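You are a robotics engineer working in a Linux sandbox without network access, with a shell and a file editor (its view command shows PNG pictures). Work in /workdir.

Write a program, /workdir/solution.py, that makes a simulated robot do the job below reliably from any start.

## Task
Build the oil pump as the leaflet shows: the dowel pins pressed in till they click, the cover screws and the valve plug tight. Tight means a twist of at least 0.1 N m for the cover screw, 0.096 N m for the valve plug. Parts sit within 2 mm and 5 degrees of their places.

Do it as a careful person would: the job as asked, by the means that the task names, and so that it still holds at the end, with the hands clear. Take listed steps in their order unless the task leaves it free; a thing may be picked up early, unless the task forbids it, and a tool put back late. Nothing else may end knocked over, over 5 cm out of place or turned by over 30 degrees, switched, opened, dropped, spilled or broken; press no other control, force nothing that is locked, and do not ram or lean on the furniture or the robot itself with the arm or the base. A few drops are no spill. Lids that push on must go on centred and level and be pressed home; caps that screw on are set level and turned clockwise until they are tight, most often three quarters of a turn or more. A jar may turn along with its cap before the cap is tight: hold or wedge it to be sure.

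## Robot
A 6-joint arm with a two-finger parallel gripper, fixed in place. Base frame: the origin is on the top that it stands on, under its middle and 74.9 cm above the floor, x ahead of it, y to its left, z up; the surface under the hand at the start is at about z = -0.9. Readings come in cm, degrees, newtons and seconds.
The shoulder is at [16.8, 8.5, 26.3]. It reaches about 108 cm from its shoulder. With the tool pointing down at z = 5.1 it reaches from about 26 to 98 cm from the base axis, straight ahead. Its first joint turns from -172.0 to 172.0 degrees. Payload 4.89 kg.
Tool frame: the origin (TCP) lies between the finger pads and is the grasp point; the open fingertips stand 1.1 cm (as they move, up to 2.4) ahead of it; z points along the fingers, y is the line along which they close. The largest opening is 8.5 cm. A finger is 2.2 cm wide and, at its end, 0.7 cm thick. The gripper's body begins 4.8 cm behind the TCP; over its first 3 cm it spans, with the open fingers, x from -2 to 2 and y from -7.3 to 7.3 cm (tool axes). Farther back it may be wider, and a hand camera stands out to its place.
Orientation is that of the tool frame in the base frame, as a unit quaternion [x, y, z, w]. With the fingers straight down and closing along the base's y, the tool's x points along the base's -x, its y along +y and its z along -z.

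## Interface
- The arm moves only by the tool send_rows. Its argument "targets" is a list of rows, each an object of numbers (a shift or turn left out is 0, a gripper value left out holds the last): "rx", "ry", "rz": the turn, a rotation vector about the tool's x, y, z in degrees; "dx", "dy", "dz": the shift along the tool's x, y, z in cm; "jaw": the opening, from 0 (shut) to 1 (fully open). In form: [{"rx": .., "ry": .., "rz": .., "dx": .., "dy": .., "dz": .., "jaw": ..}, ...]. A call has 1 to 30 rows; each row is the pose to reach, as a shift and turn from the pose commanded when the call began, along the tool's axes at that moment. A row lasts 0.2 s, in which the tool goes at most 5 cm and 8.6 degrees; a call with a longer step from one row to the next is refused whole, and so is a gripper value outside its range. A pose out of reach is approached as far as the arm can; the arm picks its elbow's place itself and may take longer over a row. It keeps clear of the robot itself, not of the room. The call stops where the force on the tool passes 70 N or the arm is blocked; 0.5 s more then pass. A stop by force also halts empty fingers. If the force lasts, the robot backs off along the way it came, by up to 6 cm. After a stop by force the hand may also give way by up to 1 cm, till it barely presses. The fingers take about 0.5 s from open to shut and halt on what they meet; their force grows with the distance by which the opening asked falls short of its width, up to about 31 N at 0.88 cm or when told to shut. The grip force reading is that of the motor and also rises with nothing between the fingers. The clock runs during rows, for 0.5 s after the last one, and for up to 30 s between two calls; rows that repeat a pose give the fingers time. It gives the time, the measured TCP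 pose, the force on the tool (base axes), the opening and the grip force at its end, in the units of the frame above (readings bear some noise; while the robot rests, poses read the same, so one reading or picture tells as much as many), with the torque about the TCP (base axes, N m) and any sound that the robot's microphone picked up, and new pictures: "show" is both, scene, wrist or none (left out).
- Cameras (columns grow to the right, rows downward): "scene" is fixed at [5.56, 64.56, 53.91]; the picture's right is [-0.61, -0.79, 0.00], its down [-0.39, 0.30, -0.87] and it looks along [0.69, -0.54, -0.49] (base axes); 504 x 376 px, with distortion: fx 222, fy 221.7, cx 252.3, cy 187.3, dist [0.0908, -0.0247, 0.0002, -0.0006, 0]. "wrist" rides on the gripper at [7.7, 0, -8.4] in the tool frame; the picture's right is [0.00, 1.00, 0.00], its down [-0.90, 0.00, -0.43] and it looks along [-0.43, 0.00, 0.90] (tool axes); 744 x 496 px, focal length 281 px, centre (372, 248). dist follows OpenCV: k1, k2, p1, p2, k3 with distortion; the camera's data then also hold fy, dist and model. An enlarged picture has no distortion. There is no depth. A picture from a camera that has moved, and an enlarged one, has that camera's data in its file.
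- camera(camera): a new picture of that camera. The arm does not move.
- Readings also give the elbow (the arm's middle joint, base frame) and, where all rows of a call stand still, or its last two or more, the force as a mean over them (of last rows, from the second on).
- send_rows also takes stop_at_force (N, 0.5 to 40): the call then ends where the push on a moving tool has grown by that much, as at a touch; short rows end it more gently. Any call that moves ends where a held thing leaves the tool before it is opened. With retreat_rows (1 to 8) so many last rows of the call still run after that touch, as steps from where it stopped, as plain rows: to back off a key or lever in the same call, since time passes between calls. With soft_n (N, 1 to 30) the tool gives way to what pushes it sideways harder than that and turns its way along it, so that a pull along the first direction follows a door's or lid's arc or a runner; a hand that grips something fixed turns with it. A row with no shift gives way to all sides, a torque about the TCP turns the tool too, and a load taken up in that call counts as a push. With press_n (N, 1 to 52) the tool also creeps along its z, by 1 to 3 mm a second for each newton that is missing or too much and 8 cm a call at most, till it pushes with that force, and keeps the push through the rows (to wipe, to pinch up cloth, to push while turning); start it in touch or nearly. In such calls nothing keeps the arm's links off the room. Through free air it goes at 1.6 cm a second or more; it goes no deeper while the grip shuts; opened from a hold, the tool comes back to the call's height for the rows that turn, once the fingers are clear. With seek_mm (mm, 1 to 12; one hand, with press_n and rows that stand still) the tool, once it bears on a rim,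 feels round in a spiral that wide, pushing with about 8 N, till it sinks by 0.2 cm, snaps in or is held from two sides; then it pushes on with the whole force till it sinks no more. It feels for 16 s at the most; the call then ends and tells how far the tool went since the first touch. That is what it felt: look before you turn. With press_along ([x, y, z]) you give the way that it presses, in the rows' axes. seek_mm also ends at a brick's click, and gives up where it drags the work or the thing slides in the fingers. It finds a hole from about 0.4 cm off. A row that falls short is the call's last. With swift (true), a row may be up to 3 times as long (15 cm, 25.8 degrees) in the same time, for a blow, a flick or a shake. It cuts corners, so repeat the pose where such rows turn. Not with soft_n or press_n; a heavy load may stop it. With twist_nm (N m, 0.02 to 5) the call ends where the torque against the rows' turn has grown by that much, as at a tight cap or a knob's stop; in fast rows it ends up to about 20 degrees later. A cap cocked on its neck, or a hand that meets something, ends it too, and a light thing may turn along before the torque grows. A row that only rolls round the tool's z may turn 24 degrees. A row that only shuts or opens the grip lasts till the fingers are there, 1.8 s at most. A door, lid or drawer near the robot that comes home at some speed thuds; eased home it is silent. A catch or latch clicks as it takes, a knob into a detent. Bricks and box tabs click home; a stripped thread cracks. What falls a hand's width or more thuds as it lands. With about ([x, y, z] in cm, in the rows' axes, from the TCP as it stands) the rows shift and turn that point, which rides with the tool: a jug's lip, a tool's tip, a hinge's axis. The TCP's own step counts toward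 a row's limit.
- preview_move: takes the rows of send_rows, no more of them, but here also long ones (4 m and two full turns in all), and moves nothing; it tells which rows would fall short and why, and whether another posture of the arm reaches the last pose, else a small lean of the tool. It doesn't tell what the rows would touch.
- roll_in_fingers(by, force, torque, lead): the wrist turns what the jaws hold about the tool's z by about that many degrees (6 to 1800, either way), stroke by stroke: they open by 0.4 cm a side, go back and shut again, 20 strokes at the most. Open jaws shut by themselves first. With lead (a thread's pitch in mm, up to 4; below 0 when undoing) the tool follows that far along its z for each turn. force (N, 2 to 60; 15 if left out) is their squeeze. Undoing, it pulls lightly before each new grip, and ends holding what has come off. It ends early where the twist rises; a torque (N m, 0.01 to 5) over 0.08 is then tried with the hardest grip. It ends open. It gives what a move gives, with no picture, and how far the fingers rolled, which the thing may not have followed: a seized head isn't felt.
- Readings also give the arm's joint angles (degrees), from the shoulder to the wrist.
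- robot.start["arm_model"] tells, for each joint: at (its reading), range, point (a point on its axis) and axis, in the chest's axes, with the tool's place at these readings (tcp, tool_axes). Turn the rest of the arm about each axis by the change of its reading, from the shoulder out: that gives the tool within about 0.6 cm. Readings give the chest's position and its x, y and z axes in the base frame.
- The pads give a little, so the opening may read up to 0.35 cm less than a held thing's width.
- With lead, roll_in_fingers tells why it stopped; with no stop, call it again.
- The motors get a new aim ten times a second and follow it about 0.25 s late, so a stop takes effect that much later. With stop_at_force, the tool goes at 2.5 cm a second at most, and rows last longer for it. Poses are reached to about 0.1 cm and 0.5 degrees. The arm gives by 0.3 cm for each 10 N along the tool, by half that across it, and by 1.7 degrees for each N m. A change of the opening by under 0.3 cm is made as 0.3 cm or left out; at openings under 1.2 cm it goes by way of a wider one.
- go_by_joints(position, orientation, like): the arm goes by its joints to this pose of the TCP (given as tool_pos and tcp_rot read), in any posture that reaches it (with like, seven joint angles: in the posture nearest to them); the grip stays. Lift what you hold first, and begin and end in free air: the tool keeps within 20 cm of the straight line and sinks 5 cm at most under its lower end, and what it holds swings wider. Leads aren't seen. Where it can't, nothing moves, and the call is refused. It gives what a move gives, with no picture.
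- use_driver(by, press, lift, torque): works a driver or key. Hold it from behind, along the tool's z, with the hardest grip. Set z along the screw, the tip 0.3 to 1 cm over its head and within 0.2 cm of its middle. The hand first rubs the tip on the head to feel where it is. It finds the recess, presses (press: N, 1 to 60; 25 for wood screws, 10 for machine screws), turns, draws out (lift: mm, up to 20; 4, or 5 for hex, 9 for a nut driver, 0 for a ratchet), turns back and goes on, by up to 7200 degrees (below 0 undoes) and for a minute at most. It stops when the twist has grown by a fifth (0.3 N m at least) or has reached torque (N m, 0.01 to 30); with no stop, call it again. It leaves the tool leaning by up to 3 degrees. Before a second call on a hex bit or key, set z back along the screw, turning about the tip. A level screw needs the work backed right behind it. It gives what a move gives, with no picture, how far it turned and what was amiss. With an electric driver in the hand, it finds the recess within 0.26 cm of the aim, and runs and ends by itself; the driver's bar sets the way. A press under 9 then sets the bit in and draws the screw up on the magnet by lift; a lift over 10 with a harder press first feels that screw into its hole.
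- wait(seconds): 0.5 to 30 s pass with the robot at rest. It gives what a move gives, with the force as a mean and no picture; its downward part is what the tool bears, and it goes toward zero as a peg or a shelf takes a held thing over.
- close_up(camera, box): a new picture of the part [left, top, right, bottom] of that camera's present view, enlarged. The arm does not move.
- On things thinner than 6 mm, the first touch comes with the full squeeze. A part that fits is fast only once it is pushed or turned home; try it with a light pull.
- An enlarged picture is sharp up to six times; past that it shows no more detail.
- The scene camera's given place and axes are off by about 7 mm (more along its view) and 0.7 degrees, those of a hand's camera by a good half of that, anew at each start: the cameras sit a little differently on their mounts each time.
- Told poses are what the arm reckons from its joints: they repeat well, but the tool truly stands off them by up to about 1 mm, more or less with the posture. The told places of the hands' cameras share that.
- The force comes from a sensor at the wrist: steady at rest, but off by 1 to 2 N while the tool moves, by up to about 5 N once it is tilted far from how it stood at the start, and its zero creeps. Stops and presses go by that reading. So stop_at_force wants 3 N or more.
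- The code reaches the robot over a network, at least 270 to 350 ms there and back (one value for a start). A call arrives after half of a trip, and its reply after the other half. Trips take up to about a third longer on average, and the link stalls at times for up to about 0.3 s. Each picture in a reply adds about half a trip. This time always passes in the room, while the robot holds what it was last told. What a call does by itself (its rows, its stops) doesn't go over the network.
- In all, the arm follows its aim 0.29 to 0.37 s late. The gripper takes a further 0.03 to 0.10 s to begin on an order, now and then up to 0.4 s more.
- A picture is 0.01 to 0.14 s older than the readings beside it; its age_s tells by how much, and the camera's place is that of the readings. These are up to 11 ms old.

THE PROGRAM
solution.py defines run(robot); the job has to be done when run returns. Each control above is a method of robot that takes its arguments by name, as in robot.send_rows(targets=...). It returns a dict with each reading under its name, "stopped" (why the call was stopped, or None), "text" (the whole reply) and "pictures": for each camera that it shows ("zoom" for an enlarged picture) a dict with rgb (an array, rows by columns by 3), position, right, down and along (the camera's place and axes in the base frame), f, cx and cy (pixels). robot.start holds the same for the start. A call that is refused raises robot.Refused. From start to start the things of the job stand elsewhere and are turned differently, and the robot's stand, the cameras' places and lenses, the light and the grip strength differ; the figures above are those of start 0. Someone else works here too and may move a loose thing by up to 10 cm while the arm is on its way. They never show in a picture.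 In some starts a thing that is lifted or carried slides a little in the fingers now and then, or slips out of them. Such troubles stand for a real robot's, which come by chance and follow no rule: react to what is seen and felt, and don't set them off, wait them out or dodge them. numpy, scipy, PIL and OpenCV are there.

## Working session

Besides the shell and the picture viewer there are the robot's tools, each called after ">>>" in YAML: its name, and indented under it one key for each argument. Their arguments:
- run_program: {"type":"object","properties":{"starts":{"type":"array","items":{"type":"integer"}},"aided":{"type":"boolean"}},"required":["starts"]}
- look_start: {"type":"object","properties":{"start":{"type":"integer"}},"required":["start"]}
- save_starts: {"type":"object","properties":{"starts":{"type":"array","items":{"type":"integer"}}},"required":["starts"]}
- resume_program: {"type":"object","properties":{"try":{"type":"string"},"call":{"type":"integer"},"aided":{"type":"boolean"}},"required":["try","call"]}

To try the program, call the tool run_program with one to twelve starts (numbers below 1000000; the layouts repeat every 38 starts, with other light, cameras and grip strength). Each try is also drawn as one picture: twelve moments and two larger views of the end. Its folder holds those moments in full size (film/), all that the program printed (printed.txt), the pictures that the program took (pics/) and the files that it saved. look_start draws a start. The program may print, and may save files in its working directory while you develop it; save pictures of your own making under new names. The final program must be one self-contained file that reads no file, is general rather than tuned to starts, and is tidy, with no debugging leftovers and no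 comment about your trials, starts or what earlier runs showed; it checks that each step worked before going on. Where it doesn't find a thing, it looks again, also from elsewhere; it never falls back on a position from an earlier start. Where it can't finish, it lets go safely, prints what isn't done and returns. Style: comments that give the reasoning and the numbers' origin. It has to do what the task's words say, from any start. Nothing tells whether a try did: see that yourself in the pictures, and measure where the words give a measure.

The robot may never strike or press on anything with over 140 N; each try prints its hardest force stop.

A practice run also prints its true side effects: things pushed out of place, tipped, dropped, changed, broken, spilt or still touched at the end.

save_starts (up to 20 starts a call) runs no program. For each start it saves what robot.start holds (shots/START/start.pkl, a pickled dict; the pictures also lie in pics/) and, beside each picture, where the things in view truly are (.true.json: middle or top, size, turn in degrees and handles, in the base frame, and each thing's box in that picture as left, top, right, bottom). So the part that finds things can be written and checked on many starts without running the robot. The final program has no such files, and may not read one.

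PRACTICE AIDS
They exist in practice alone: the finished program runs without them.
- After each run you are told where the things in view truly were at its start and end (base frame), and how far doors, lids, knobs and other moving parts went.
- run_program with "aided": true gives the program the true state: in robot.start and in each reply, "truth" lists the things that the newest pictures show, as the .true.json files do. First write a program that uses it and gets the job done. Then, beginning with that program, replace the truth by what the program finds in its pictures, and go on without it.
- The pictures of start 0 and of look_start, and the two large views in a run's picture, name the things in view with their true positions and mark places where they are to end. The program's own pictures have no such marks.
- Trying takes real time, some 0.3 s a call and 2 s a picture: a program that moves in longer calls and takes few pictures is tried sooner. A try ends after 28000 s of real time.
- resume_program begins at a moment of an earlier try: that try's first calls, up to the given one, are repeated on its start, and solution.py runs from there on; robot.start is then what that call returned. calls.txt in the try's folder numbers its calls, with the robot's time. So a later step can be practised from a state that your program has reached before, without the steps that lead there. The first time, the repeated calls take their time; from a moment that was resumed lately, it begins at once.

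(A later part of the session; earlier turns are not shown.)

View /workdir/pics/m2.png

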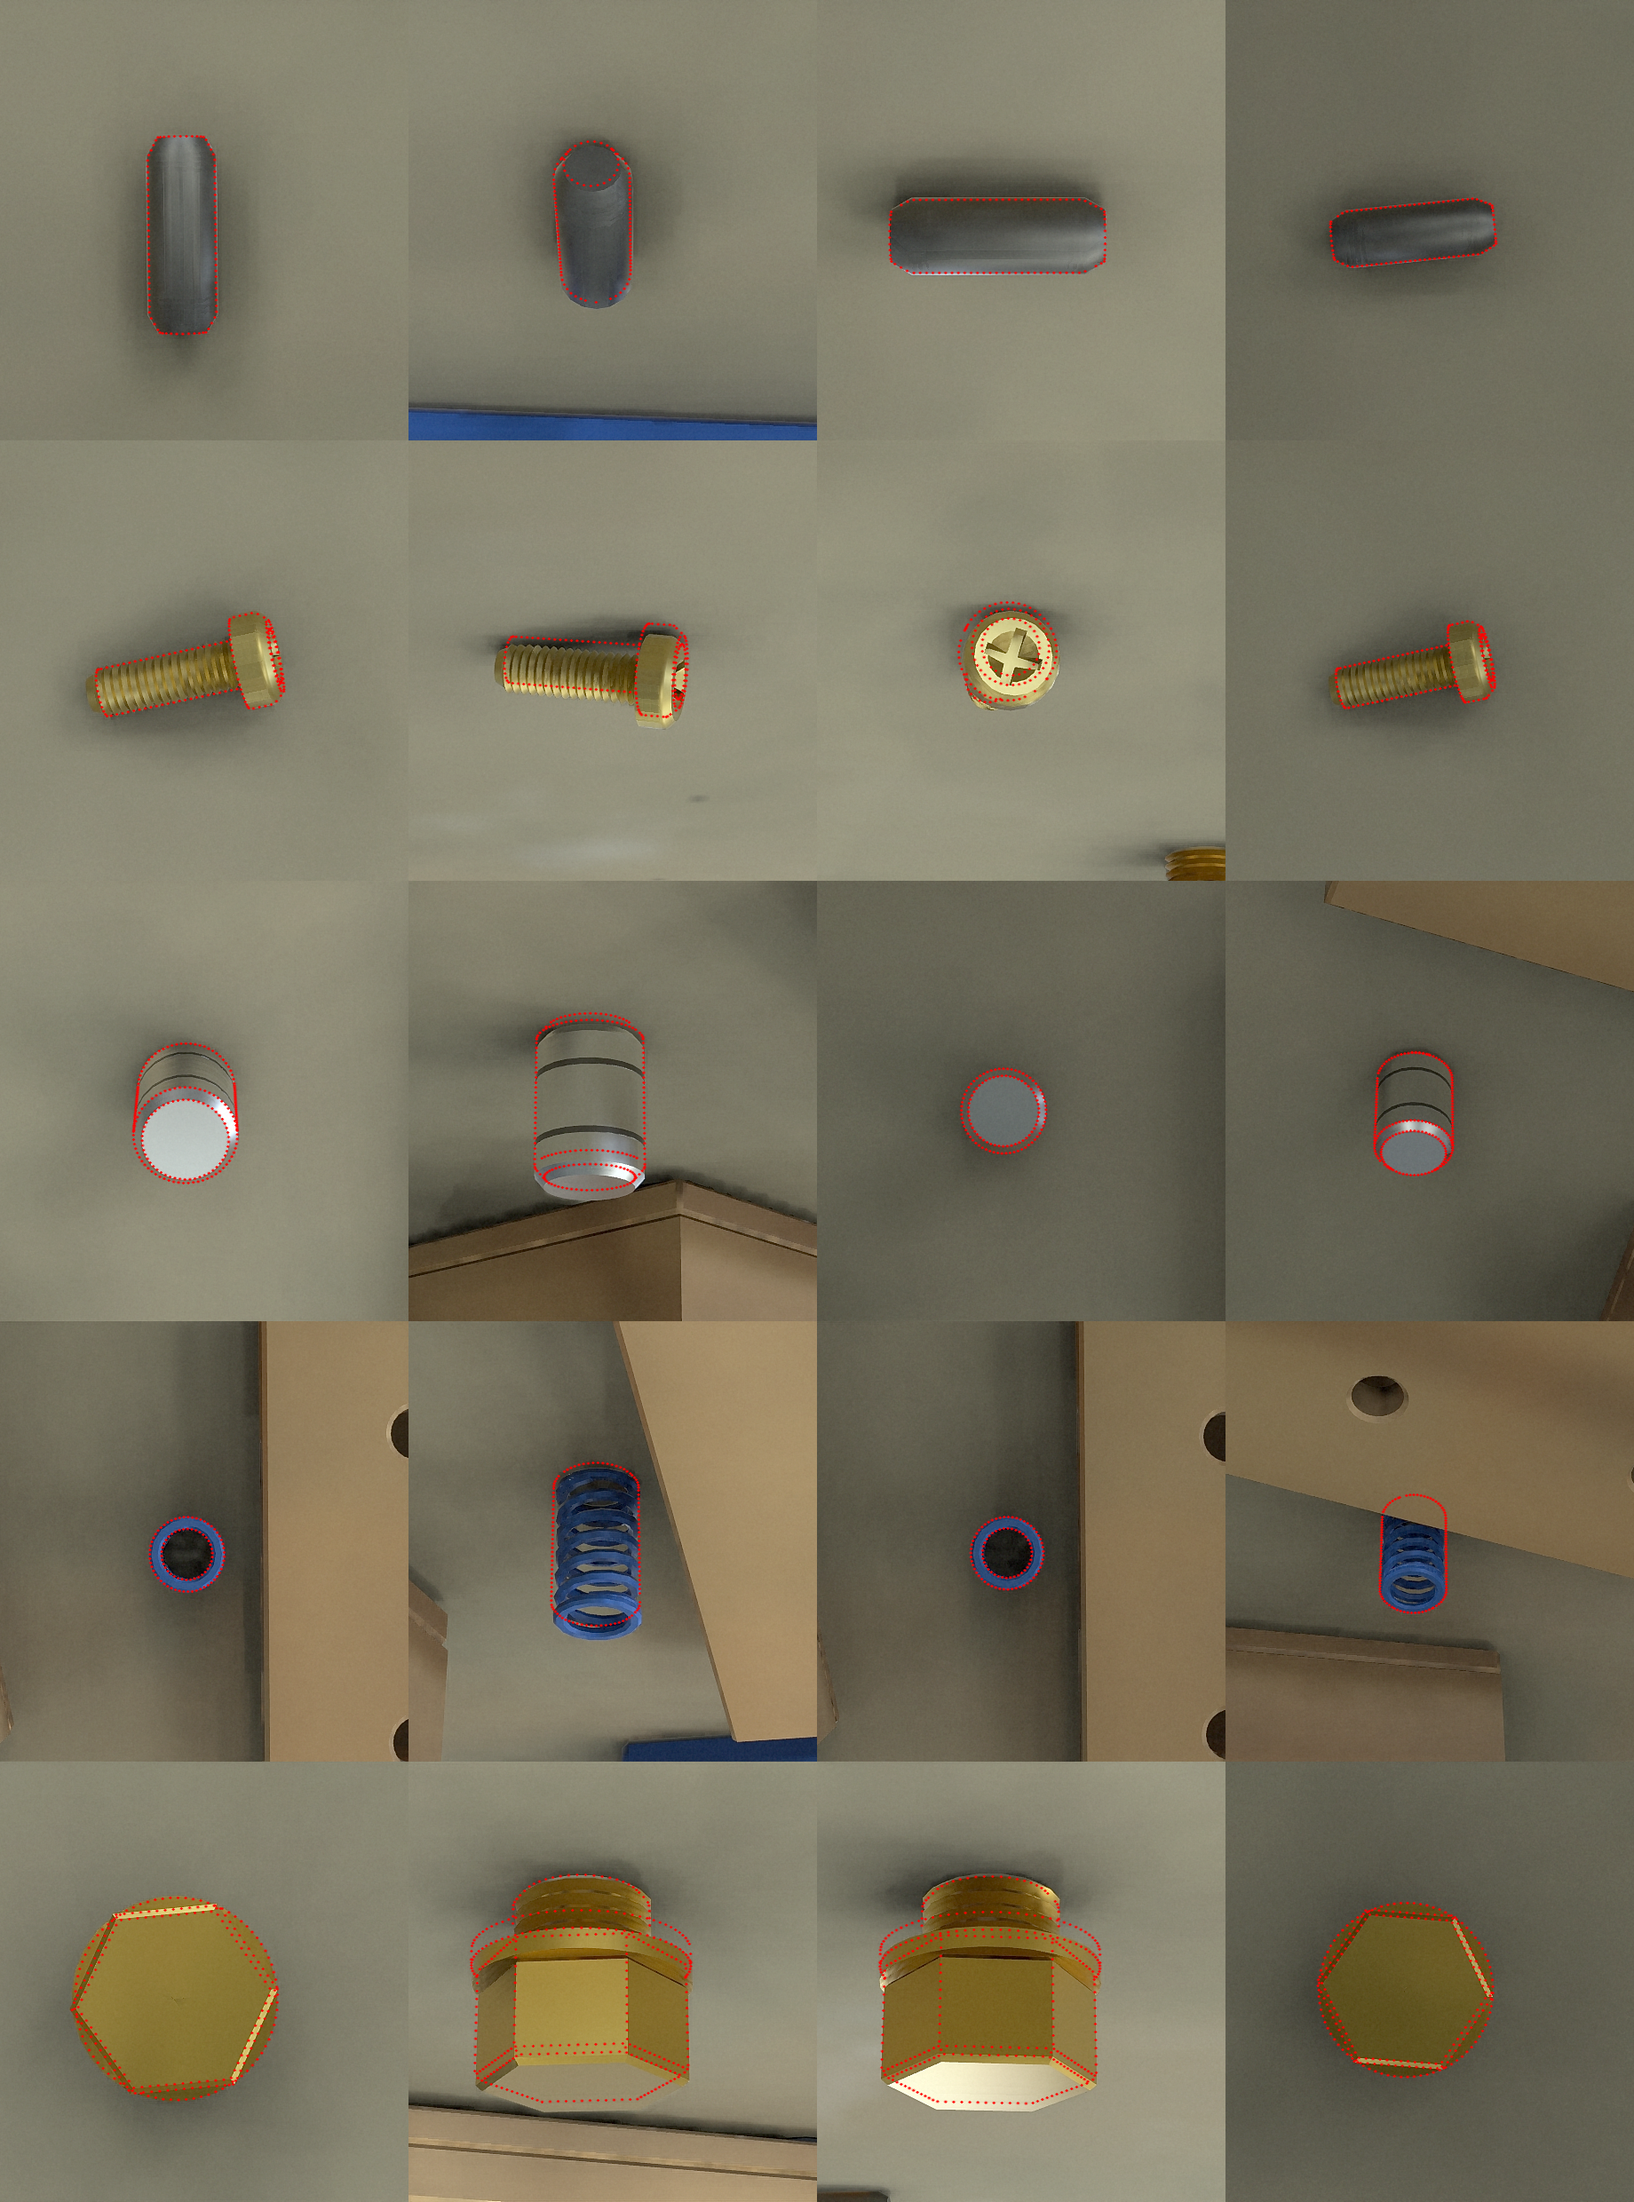

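View /workdir/pics/m.png

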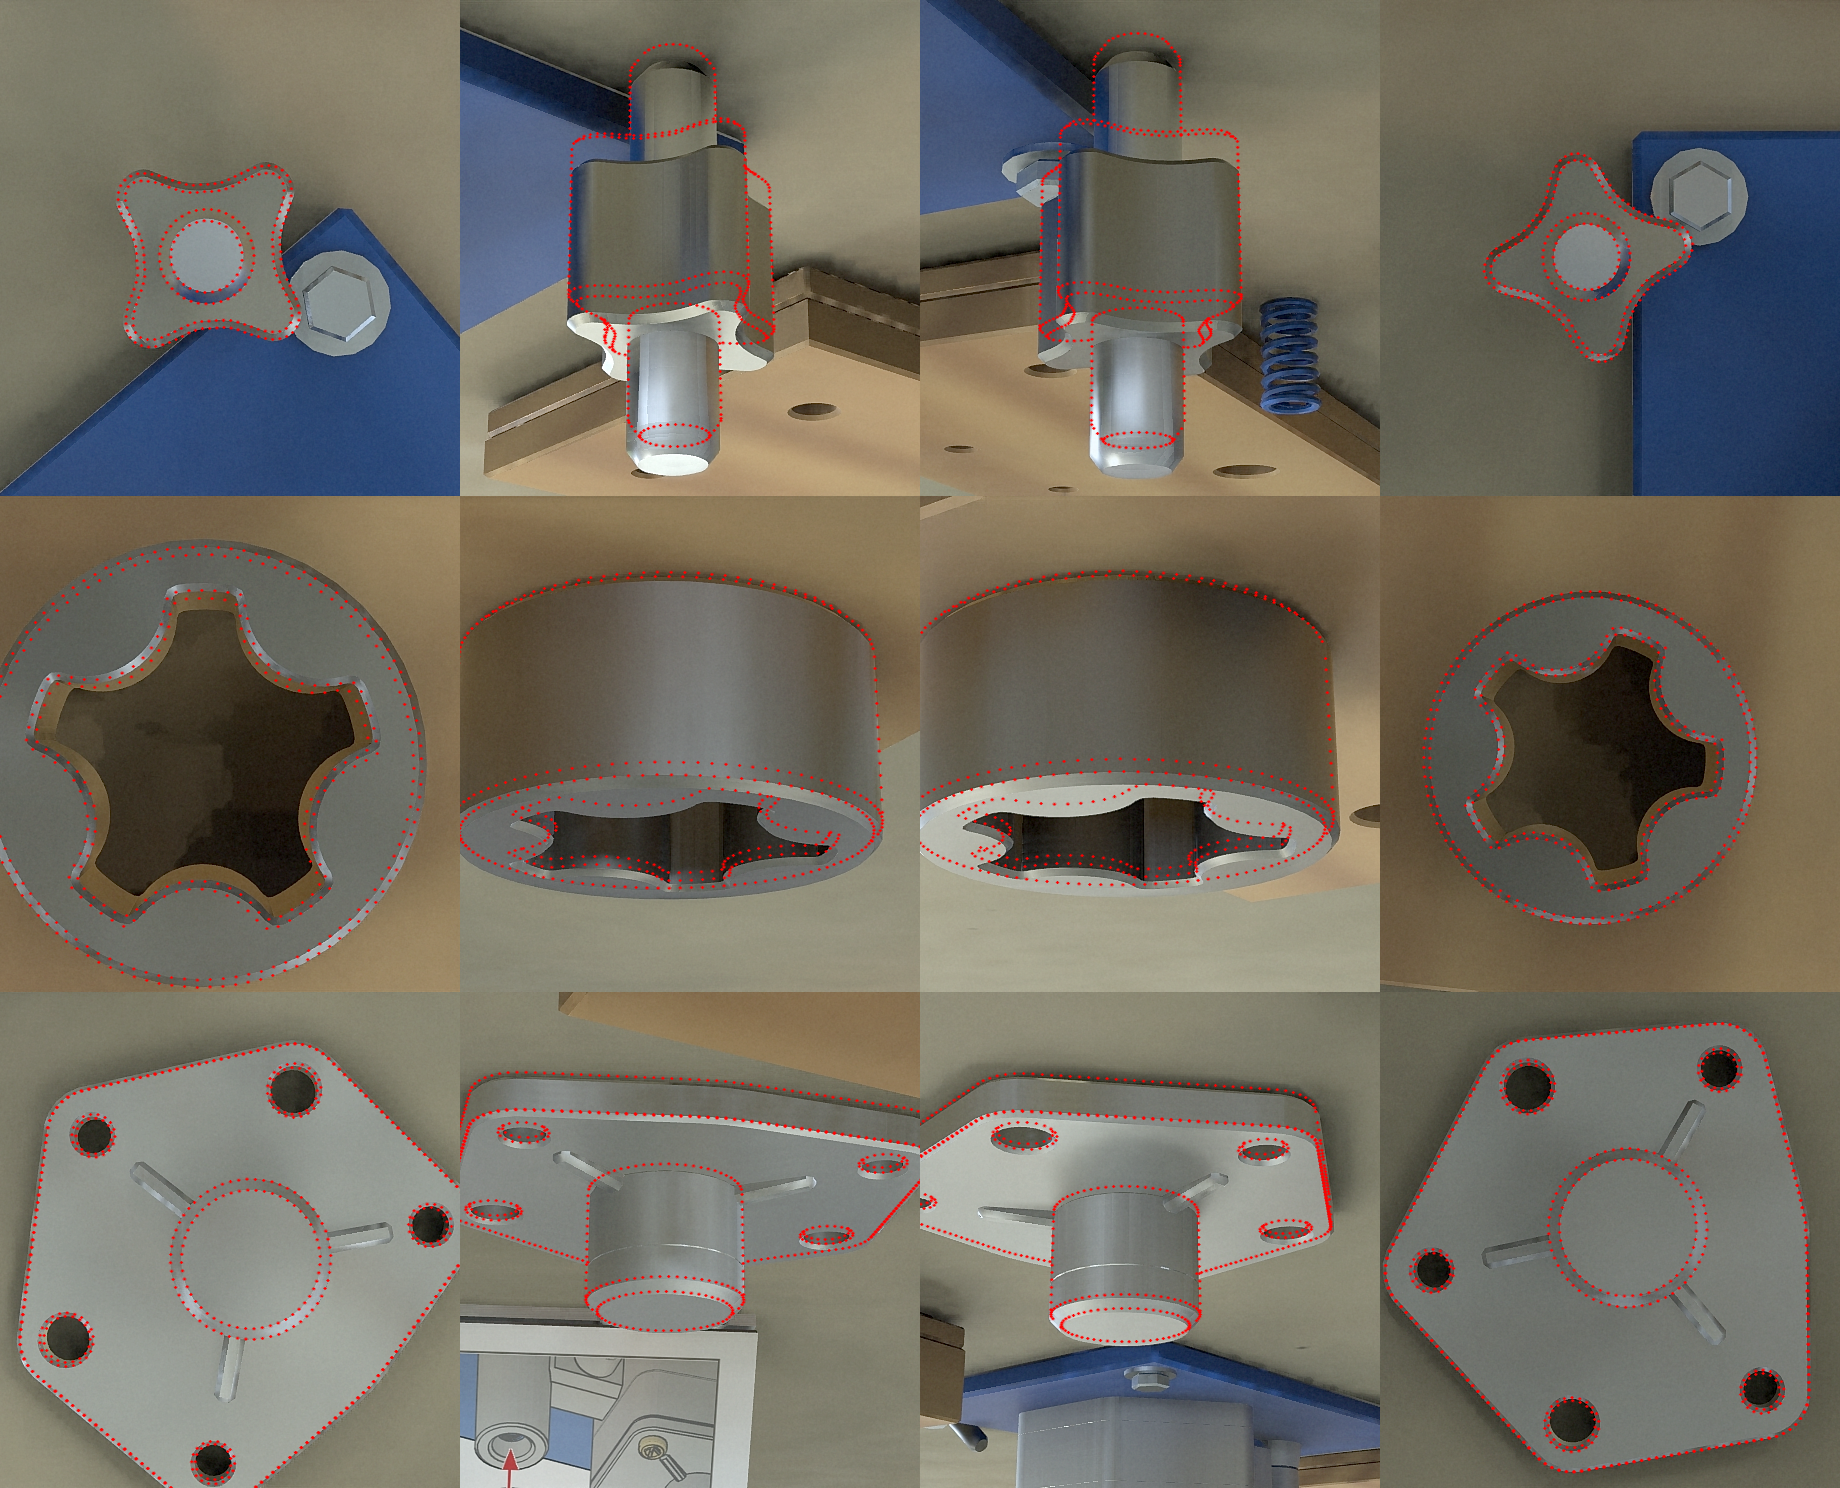

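```bash
cd /workdir && ls -la . src dev exp && cat src/00_head.py
```

```text
.:
total 60
drwxr-xr-x  9 agent agent 4096 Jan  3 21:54 .
drwxr-xr-x 22 root  root  4096 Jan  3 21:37 ..
drwxr-xr-x  2 agent agent 4096 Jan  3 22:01 dev
-rw-r--r--  1 agent agent  912 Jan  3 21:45 dump.py
drwxr-xr-x  2 agent agent 4096 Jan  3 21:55 exp
-rw-r--r--  1 agent agent  707 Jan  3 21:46 mont.py
drwxr-xr-x  2 agent agent 4096 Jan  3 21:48 pics
drwxr-xr-x 13 agent agent 4096 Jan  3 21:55 runs
drwxr-xr-x 40 agent agent 4096 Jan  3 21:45 shots
-rw-r--r--  1 agent agent  636 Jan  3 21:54 showk.py
-rw-r--r--  1 agent agent  459 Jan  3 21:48 showp.py
-rw-r--r--  1 agent agent 4175 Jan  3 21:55 solution.py
drwxr-xr-x  2 agent agent 4096 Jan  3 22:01 src
drwxr-xr-x  3 agent agent 4096 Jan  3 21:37 start0

dev:
total 40
drwxr-xr-x 2 agent agent 4096 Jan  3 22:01 .
drwxr-xr-x 9 agent agent 4096 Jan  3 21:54 ..
-rw-r--r-- 1 agent agent 1968 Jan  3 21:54 m1.py
-rw-r--r-- 1 agent agent 1574 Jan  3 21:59 m2.py
-rw-r--r-- 1 agent agent  404 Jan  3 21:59 m3.py
-rw-r--r-- 1 agent agent 2454 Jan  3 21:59 m4.py
-rw-r--r-- 1 agent agent 6902 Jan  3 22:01 m5.py
-rw-r--r-- 1 agent agent 3179 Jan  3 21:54 meas.py
-rw-r--r-- 1 agent agent  336 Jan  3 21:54 x0.npy

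exp:
total 36
drwxr-xr-x 2 agent agent 4096 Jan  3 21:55 .
drwxr-xr-x 9 agent agent 4096 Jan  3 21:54 ..
-rw-r--r-- 1 agent agent 2226 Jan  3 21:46 base.py
-rw-r--r-- 1 agent agent  647 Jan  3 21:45 e1.py
-rw-r--r-- 1 agent agent 1268 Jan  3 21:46 e2.py
-rw-r--r-- 1 agent agent 1438 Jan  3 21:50 e3.py
-rw-r--r-- 1 agent agent 1551 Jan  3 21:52 e4.py
-rw-r--r-- 1 agent agent 1949 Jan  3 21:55 e5.py
-rw-r--r-- 1 agent agent 1095 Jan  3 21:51 rect_tool.py

src:
total 32
drwxr-xr-x 2 agent agent  4096 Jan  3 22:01 .
drwxr-xr-x 9 agent agent  4096 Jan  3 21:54 ..
-rw-r--r-- 1 agent agent  3408 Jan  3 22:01 00_head.py
-rw-r--r-- 1 agent agent  5451 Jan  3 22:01 20_shapes.py
-rw-r--r-- 1 agent agent 12221 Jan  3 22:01 30_vision.py
"""Builds the oil pump in the leaflet's order: outer rotor, inner rotor, two dowel pins, cover,
three cover screws, relief plunger, relief spring, valve plug.

Only the hand camera is used, since the room's camera may stand metres away. Its mount is
calibrated on the pump body. Every thing is found by fitting an edge model to several pictures,
and every grasp and path is checked against what was found. Lengths are in cm, angles in degrees,
forces in N. The sizes of the parts and of the hand were measured in enlarged pictures.
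"""
import itertools
import re
from dataclasses import dataclass

import cv2
import numpy as np
from numpy.lib.stride_tricks import sliding_window_view
from scipy import ndimage
from scipy.spatial import ConvexHull
from scipy.spatial.transform import Rotation


class Setback(Exception):
    """A step did not work out; whoever catches this looks again and tries anew."""


# ------------------------------------------------------------------------------------------------
# Geometry. A pose is a 4 x 4 matrix in the base frame.
# ------------------------------------------------------------------------------------------------

X, Y, UP = np.eye(3)


def length(v):
    return np.linalg.norm(v, axis=-1)


def unit(v):
    v = np.asarray(v, float)
    return v / np.maximum(length(v), 1e-12)[..., None]


def polar(radius, angle, z=0.0):
    return np.array([radius * np.cos(np.radians(angle)), radius * np.sin(np.radians(angle)), z])


def heading(v):
    return float(np.degrees(np.arctan2(v[1], v[0])))


def angle_between(a, b):
    return float(np.degrees(np.arccos(np.clip(unit(a) @ unit(b), -1, 1))))


def wrap(angle, period=360.0):
    return (angle + period / 2) % period - period / 2


def frame(position=(0, 0, 0), rotation=None):
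    pose = np.eye(4)
    pose[:3, 3] = position
    if rotation is not None:
        pose[:3, :3] = rotation
    return pose


def shift(x=0.0, y=0.0, z=0.0):
    return frame((x, y, z))


def turn(axis, angle=1.0):
    return frame(rotation=cv2.Rodrigues(np.radians(np.asarray(axis, float) * angle))[0])


def turn_vector(pose):
    return np.degrees(Rotation.from_matrix(pose[:3, :3]).as_rotvec())


def inverse(pose):
    return frame(-pose[:3, :3].T @ pose[:3, 3], pose[:3, :3].T)


def place_of(pose):
    return pose[..., :3, 3]


def axis_of(pose):
    return pose[..., :3, 2]


def carried(pose, points):
    return np.asarray(points, float) @ pose[:3, :3].T + pose[:3, 3]


def moved(pose, by):
    return frame(by) @ pose


def level(position, yaw):
    return frame(position) @ turn(UP, yaw)


def hand_down(position, yaw, tilt=0.0):
    """The fingers point down with the camera's side toward yaw; a positive tilt raises that side."""
    return level(position, yaw) @ turn(X, 180) @ turn(Y, tilt)


def blend(a, b, share):
    """The pose that lies this share of the straight way from a to b."""
    rotation = a @ turn(turn_vector(inverse(a) @ b), share)
    return frame(place_of(a) + share * (place_of(b) - place_of(a)), rotation[:3, :3])


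def straight(a, b, step=4.0, step_angle=7.0):
    """Poses from a to b, without a; the default steps keep under a row's 5 cm and 8.6 degrees."""
    count = max(length(place_of(b) - place_of(a)) / step,
                length(turn_vector(inverse(a) @ b)) / step_angle)
    count = max(1, int(np.ceil(count)))
    return [blend(a, b, (i + 1) / count) for i in range(count)]
```

```bash
cd /workdir && cat src/20_shapes.py src/30_vision.py
```

```text
# ------------------------------------------------------------------------------------------------
# Edge models
# ------------------------------------------------------------------------------------------------

def circle(radius, centre=(0, 0), count=40):
    angles = np.linspace(0, 2 * np.pi, count, endpoint=False)
    return np.c_[np.cos(angles), np.sin(angles)] * radius + np.asarray(centre)[:2]


def rectangle(size_x, size_y, centre=(0, 0)):
    return np.array([[1, -1], [1, 1], [-1, 1], [-1, -1]]) * [size_x / 2, size_y / 2] + centre


def inset(outline, by):
    """A counter-clockwise outline with each of its sides moved inward."""
    sides = unit(np.roll(outline, -1, 0) - outline)
    inward = np.c_[-sides[:, 1], sides[:, 0]]
    before = np.roll(inward, 1, 0)
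    return outline + by * (inward + before) / (1 + (inward * before).sum(1))[:, None]


class Shape:
    """A thing's edges, as points with their direction and the normals of the two faces there."""

    def __init__(self, spacing):
        self.spacing = spacing
        self._edges, self._lofts = [], []
        self._solid = None

    def loft(self, levels, creases=None, cornered=False, hollow=False):
        """Adds a body through the levels (z, outline), from the bottom up.

        creases gives, for each level, how surely its rim shows inside the silhouette;
        cornered says that the upright edges show too; a hollow loft is a hole."""
        rings = np.array([np.c_[outline, np.full(len(outline), z)] for z, outline in levels])
        sides = np.roll(rings, -1, 1) - rings
        faces = unit(np.cross(sides[:-1] + sides[1:], rings[1:] - rings[:-1]))
        cap = np.tile(UP, (1, rings.shape[1], 1))
        faces = np.concatenate([-cap, -faces if hollow else faces, cap])
        for k, crease in enumerate(np.ones(len(rings)) if creases is None else creases):
            run = np.r_[0, np.cumsum(length(sides[k]))]
            count = max(8, round(run[-1] / self.spacing))
            along = (np.arange(count) + 0.5) * run[-1] / count
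            i = np.searchsorted(run, along) - 1
            way = unit(sides[k][i])
            self._edges.append(np.c_[rings[k][i] + way * (along - run[i])[:, None], way,
                                     faces[k][i], faces[k + 1][i], np.full(count, crease)])
        for k in range(0 if hollow else len(rings) - 1):
            rise = rings[k + 1] - rings[k]
            count = round(length(rise).mean() / self.spacing)
            for share in (np.arange(count) + 0.5) / max(count, 1):
                self._edges.append(np.c_[rings[k] + share * rise, unit(rise), faces[k + 1],
                                         np.roll(faces[k + 1], 1, 0),
                                         np.full(len(rise), float(cornered))])
        self._lofts.append((rings, hollow))
        return self

    def turned(self, profile, creases=None, centre=(0, 0), hollow=False):
        return self.loft([(z, circle(r, centre)) for z, r in profile], creases, hollow=hollow)

    def hole(self, centre, z, radius, chamfer):
        return self.turned([(z - chamfer, radius), (z, radius + chamfer)], None, centre, True)

    def drawn(self, outline, z):
        """Adds a line on a level face."""
        return self.loft([(z, outline)], hollow=True)

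    def _prepare(self):
        """Fills a grid with the bodies, by which edges that the thing itself hides are told."""
        self._edges = np.vstack(self._edges)
        points = self._edges[:, :3]
        self._cell = np.ptp(points, axis=0).max() / 150
        self._corner = points.min(0) - 3 * self._cell
        size = (np.ptp(points, axis=0) / self._cell).astype(int) + 7
        grid = np.zeros(size[::-1], np.uint8)
        for rings, hollow in self._lofts:
            heights = rings[:, 0, 2]
            for layer, z in enumerate(self._corner[2] + self._cell * np.arange(size[2])):
                if heights[0] < z <= heights[-1]:
                    k = np.searchsorted(heights, z) - 1
                    share = (z - heights[k]) / (heights[k + 1] - heights[k])
                    ring = rings[k] + share * (rings[k + 1] - rings[k]) - self._corner
                    cv2.fillPoly(grid[layer], [np.int32(ring[:, :2] / self._cell * 16)],
                                 0 if hollow else 1, shift=4)
        self._solid = ndimage.binary_erosion(grid).T
        self._steps = np.geomspace(3, 130, 22) * self._cell

    def edges(self, pose, eye):
        """Points, directions (both in the shape's frame) and weights of the edges seen from eye."""
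        if self._solid is None:
            self._prepare()
        eye = carried(inverse(pose), eye)
        sight = eye - self._edges[:, :3]
        first = np.einsum("ij,ij->i", sight, self._edges[:, 6:9]) > 0
        second = np.einsum("ij,ij->i", sight, self._edges[:, 9:12]) > 0
        weight = np.where(first != second, 1.0, self._edges[:, 12] * first)
        edges, sight, weight = self._edges[weight > 0], unit(sight[weight > 0]), weight[weight > 0]
        weight = weight * length(np.cross(edges[:, 3:6], sight))
        rays = edges[:, None, :3] + sight[:, None] * self._steps[:, None]
        cells = np.rint((rays - self._corner) / self._cell).astype(int)
        cells = np.clip(cells, 0, np.array(self._solid.shape) - 1)
        seen = ~self._solid[cells[..., 0], cells[..., 1], cells[..., 2]].any(1) & (weight > 0.15)
        return edges[seen, :3], edges[seen, 3:6], weight[seen]


# ------------------------------------------------------------------------------------------------
# Pictures, and fitting edge models to them
# ------------------------------------------------------------------------------------------------

DIRECTIONS = 12  # edge directions that a template tells apart, 15 degrees each


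def nudged(pose, change):
    """The pose turned (change[:3]) and shifted (change[3:]) along its own axes."""
    return pose @ frame(change[3:6], turn(change[:3])[:3, :3])


class View:
    """One picture of the hand camera, with the camera's pose corrected by the mount's error."""

    def __init__(self, picture, mount, hand=None):
        self.rgb = np.asarray(picture["rgb"], np.float32)
        self.told = frame(picture["position"],
                          np.c_[picture["right"], picture["down"], picture["along"]])
        self.focal = picture["f"]
        self.centre = np.array([picture["cx"], picture["cy"]]) - 0.5  # as array indices
        self.remount(mount)
        self.usable = np.ones(self.rgb.shape[:2], np.uint8)
        for corners in hand or []:  # the links of the hand, which hide what lies behind them
            pixels = np.clip(self.project(corners), -2e4, 2e4)
            cv2.fillConvexPoly(self.usable, cv2.convexHull(np.int32(pixels)), 0)

    def remount(self, mount):
        self.pose = self.told @ mount
        self.eye = place_of(self.pose)

    def project(self, points, pose=None):
        pose = self.pose if pose is None else pose
        local = (np.asarray(points, float) - pose[:3, 3]) @ pose[:3, :3]
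        return self.centre + self.focal * local[..., :2] / np.maximum(local[..., 2:], 0.1)

    def ray(self, pixel):
        return unit(self.pose[:3, :3] @ np.r_[(np.asarray(pixel) - self.centre) / self.focal, 1])

    def on_level(self, pixel, z):
        ray = self.ray(pixel)
        return self.eye + ray * (z - self.eye[2]) / ray[2]

    def scale_at(self, point):
        """Pixels per cm."""
        return self.focal / ((point - self.eye) @ axis_of(self.pose))

    def shows(self, points):
        pixels = np.rint(self.project(points)).astype(int)
        inside = np.clip(pixels, 3, np.array(self.usable.shape[::-1]) - 4)
        return (inside == pixels).all(-1) & (self.usable[inside[..., 1], inside[..., 0]] > 0)

    def colours(self, points, blur=0.0):
        """The picture's colours at a 2-D array of points."""
        pixels = self.project(points).astype(np.float32)
        rgb = cv2.GaussianBlur(self.rgb, (0, 0), blur) if blur > 0.4 else self.rgb
        return cv2.remap(rgb, pixels[..., 0], pixels[..., 1], cv2.INTER_LINEAR,
                         borderMode=cv2.BORDER_REPLICATE)


def edge_field(rgb, usable, blur=0.9):
    """Twice the direction of the colour gradient, as a complex number whose size goes from 0 in
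    plain grain to 1 on any clear edge, so that light and contrast do not matter."""
    rgb = cv2.GaussianBlur(rgb, (0, 0), blur)
    across, along = (cv2.Scharr(rgb, cv2.CV_32F, i, 1 - i) / 32 for i in (1, 0))
    energy = (across ** 2 + along ** 2).sum(2)
    grain = np.percentile(energy[usable], 30) if usable.any() else 1.0
    floor = 10 * grain + (0.035 * (rgb.mean(2) + 25)) ** 2
    return ((across + 1j * along) ** 2).sum(2) / (energy + floor) * usable


class TopView:
    """A view redrawn on a level plane, in which a level shift of a thing is a plain shift."""

    def __init__(self, view, origin, reach, scale):
        self.view, self.origin, self.scale = view, origin, scale
        self.half = np.ceil(np.broadcast_to(reach, 2) * scale).astype(int)
        xs, ys = np.meshgrid(*(np.arange(-h, h + 1) / scale for h in self.half))
        self.points = carried(origin, np.dstack([xs, ys, 0 * xs]))
        self.rgb = view.colours(self.points, 0.4 * view.focal / (view.eye - place_of(origin))[2] / scale)
        self.usable = ndimage.binary_erosion(view.shows(self.points), iterations=2)

    def pixel(self, points):
        eye, points = carried(inverse(self.origin), self.view.eye), carried(inverse(self.origin), points)
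        flat = eye + (points - eye) * eye[2] / (eye[2] - points[..., 2:])
        return flat[..., :2] * self.scale + self.half

    def responses(self):
        """For each direction, how well each pixel agrees with an edge of that direction."""
        field = edge_field(self.rgb, self.usable)
        size = np.abs(field)
        maps = []
        for k in range(DIRECTIONS):
            agree = (field * np.exp(-2j * np.pi * k / DIRECTIONS)).real / (size + 1e-6)
            exact = np.float32(size * np.maximum(agree, 0) ** 2)
            maps.append(0.6 * cv2.dilate(exact, np.ones((3, 3))) + 0.4 * exact)
        maps = np.array(maps)
        return maps - 0.5 * maps.mean(0)  # clutter, which agrees with any direction, counts less


def search(shape, views, origin, reach, scale, attitudes, keep=6):
    """The best poses of a shape within reach (x, y) of the level frame origin, as (score, pose).

    attitudes lists (rotation, heights): each rotation is tried at its heights above origin."""
    reach = np.broadcast_to(reach, 2)
    size = length(shape.edges(origin, views[0].eye)[0]).max()
    tallest = max(max(np.abs(heights)) for _, heights in attitudes)
    tops = [TopView(view, origin, 1.1 * reach + 1.6 * size + tallest + 0.5, scale) for view in views]
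    responses = [top.responses() for top in tops]
    xs, ys = (np.arange(-int(r * scale), int(r * scale) + 1) / scale for r in reach)
    found = []
    for rotation, heights in attitudes:
        pose = origin @ shift(z=np.mean(heights)) @ rotation
        total = np.zeros((len(heights), len(ys), len(xs)), np.float32)
        for top, response in zip(tops, responses):
            points, ways, weights = shape.edges(pose, top.view.eye)
            if not len(points):
                continue
            pick = np.linspace(0, len(points) - 1, min(len(points), 130)).astype(int)
            points, ways, weights = points[pick], ways[pick], np.float32(weights[pick])
            pixels = top.pixel(carried(pose, points))
            tangent = top.pixel(carried(pose, points + 0.01 * ways)) - pixels
            normal = np.arctan2(tangent[:, 0], -tangent[:, 1])
            direction = np.rint(normal / np.pi * DIRECTIONS).astype(int) % DIRECTIONS
            ends = top.pixel(carried(origin, [[[xs[i], ys[i], z] for i in (0, -1)] for z in heights]))
            low = np.floor(ends.min((0, 1))).astype(int)
            window = np.ceil(ends.max((0, 1))).astype(int) - low + 1
            windows = sliding_window_view(response, window[::-1], (1, 2))
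            at = np.rint(pixels - top.pixel(place_of(pose))).astype(int) + low
            at = np.clip(at, 0, np.array(windows.shape[2:0:-1]) - 1)
            scores = np.tensordot(weights / weights.sum(), windows[direction, at[:, 1], at[:, 0]], 1)
            for k, (first, last) in enumerate(ends - low + 0.5):
                rows = np.linspace(first[1], last[1], len(ys)).astype(int)
                total[k] += scores[rows][:, np.linspace(first[0], last[0], len(xs)).astype(int)]
        k, row, column = np.unravel_index(total.argmax(), total.shape)
        found.append((total.max() / len(views), origin @ shift(xs[column], ys[row], heights[k]) @ rotation))
    best = []
    for score, pose in sorted(found, key=lambda item: -item[0]):
        if all(length(place_of(pose) - place_of(other)) > 6 / scale
               or length(turn_vector(inverse(other) @ pose)) > 17 for _, other in best):
            best.append((score, pose))
        if len(best) == keep:
            break
    return best


def find_edges(view, shape, pose, within):
    """Looks across each model edge, within so many cm, for the nearest clear edge in the picture.

    Gives the model points, the pixels found, the edges' normals in the picture, the model's
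    weights and how clear each find is (0 to 1)."""
    points, ways, weights = shape.edges(pose, view.eye)
    shown = view.shows(carried(pose, points))
    points, ways, weights = points[shown], ways[shown], weights[shown]
    pixels = view.project(carried(pose, points))
    if not len(points):
        return points, pixels, pixels, weights, weights
    tangent = unit(view.project(carried(pose, points + 0.01 * ways)) - pixels)
    normal = np.c_[-tangent[:, 1], tangent[:, 0]]
    span = max(2.0, within * view.scale_at(place_of(pose)))
    offsets = np.arange(-np.ceil(span) - 4, np.ceil(span) + 5)
    line = pixels[:, None] + offsets[:, None] * normal[:, None]
    strips = []
    for aside in (-3, -1.5, 0, 1.5, 3):
        where = np.float32(line + aside * tangent[:, None])
        strips.append(cv2.remap(view.rgb, where[..., 0], where[..., 1], cv2.INTER_LINEAR,
                                borderMode=cv2.BORDER_REPLICATE))
    strip = np.mean(strips, 0)
    slope = length(ndimage.gaussian_filter1d(strip, 1.1, axis=1, order=1))
    askew = length(ndimage.gaussian_filter1d(strips[4] + strips[3] - strips[1] - strips[0], 1.1, axis=1)) / 9
    floor = 2.5 * np.percentile(slope, 15).clip(0, 0.6) + 0.012 * (strip.mean(2) + 25)
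    clear = slope ** 2 / (slope ** 2 + floor ** 2 + 4 * askew ** 2)
    peak = (slope >= np.roll(slope, 1, 1)) & (slope > np.roll(slope, -1, 1)) & (np.abs(offsets) <= span + 0.5)
    merit = peak * clear * slope ** 0.25 * np.exp(-(offsets / span) ** 2)
    row, k = np.arange(len(points)), merit.argmax(1).clip(1, len(offsets) - 2)
    before, at, after = slope[row, k - 1], slope[row, k], slope[row, k + 1]
    offset = offsets[k] + (0.5 * (before - after) / np.minimum(before - 2 * at + after, -1e-6)).clip(-1, 1)
    return points, pixels + offset[:, None] * normal, normal, weights, clear[row, k] * peak[row, k]


LEVEL_FREEDOM = [2, 3, 4, 5]   # of (turn about x, y, z, shift along x, y, z): a thing that stands
ROUND_FREEDOM = [0, 1, 3, 4, 5]
FULL_FREEDOM = [0, 1, 2, 3, 4, 5]


def refine(shape, views, pose, freedom, ranges=(0.16, 0.1, 0.06, 0.04, 0.04), with_mount=False):
    """Moves the pose till the model's edges lie on the pictures' edges (robust Gauss-Newton).

    With with_mount, the camera's mount is fitted too and the views are corrected for it."""
    free = list(freedom) + (list(range(6, 12)) if with_mount else [])
    for within in ranges:
        finds = [find_edges(view, shape, pose, within) for view in views]
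        trust = np.concatenate([weights * clear for *_, weights, clear in finds])
        if trust.sum() < 8:
            break

        def misses(change):
            trial = nudged(pose, change)
            return np.concatenate([
                ((view.project(carried(trial, points), nudged(view.pose, change[6:])) - pixels)
                 * normal).sum(1) / view.scale_at(place_of(pose))
                for view, (points, pixels, normal, _, _) in zip(views, finds)])

        miss = misses(np.zeros(12))
        slopes = np.array([(misses(np.eye(12)[i] * 1e-3) - miss) / 1e-3 for i in free]).T
        damping = np.diag([2e-5 if i % 6 < 3 else 2e-2 for i in free]) * (0.01 if with_mount else 1)
        step = np.zeros(len(free))
        for tolerance in (1.0, 0.5, 0.35, 0.35):
            weight = trust / (1 + ((miss + slopes @ step) / (tolerance * within)) ** 2) ** 2
            step = -np.linalg.solve(slopes.T @ (slopes * weight[:, None]) + damping,
                                    slopes.T @ (weight * miss))
        change = np.zeros(12)
        change[free] = step
        pose = nudged(pose, change)
        if with_mount:
            mount = nudged(np.linalg.inv(views[0].told) @ views[0].pose, change[6:])
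            for view in views:
                view.remount(mount)
    return pose


def agreement(shape, views, pose, within=0.035):
    """The share of the model's edges that the pictures show at their places."""
    got = wanted = 0.0
    for view in views:
        points, pixels, _, weights, clear = find_edges(view, shape, pose, within)
        span = max(1.5, within * view.scale_at(place_of(pose)))
        miss = length(pixels - view.project(carried(pose, points))) / span
        got += (weights * clear * np.exp(-miss ** 4)).sum()
        wanted += max(weights.sum(), 0.6 * shape.edges(pose, view.eye)[2].sum())
    return got / max(wanted, 1e-6)
```

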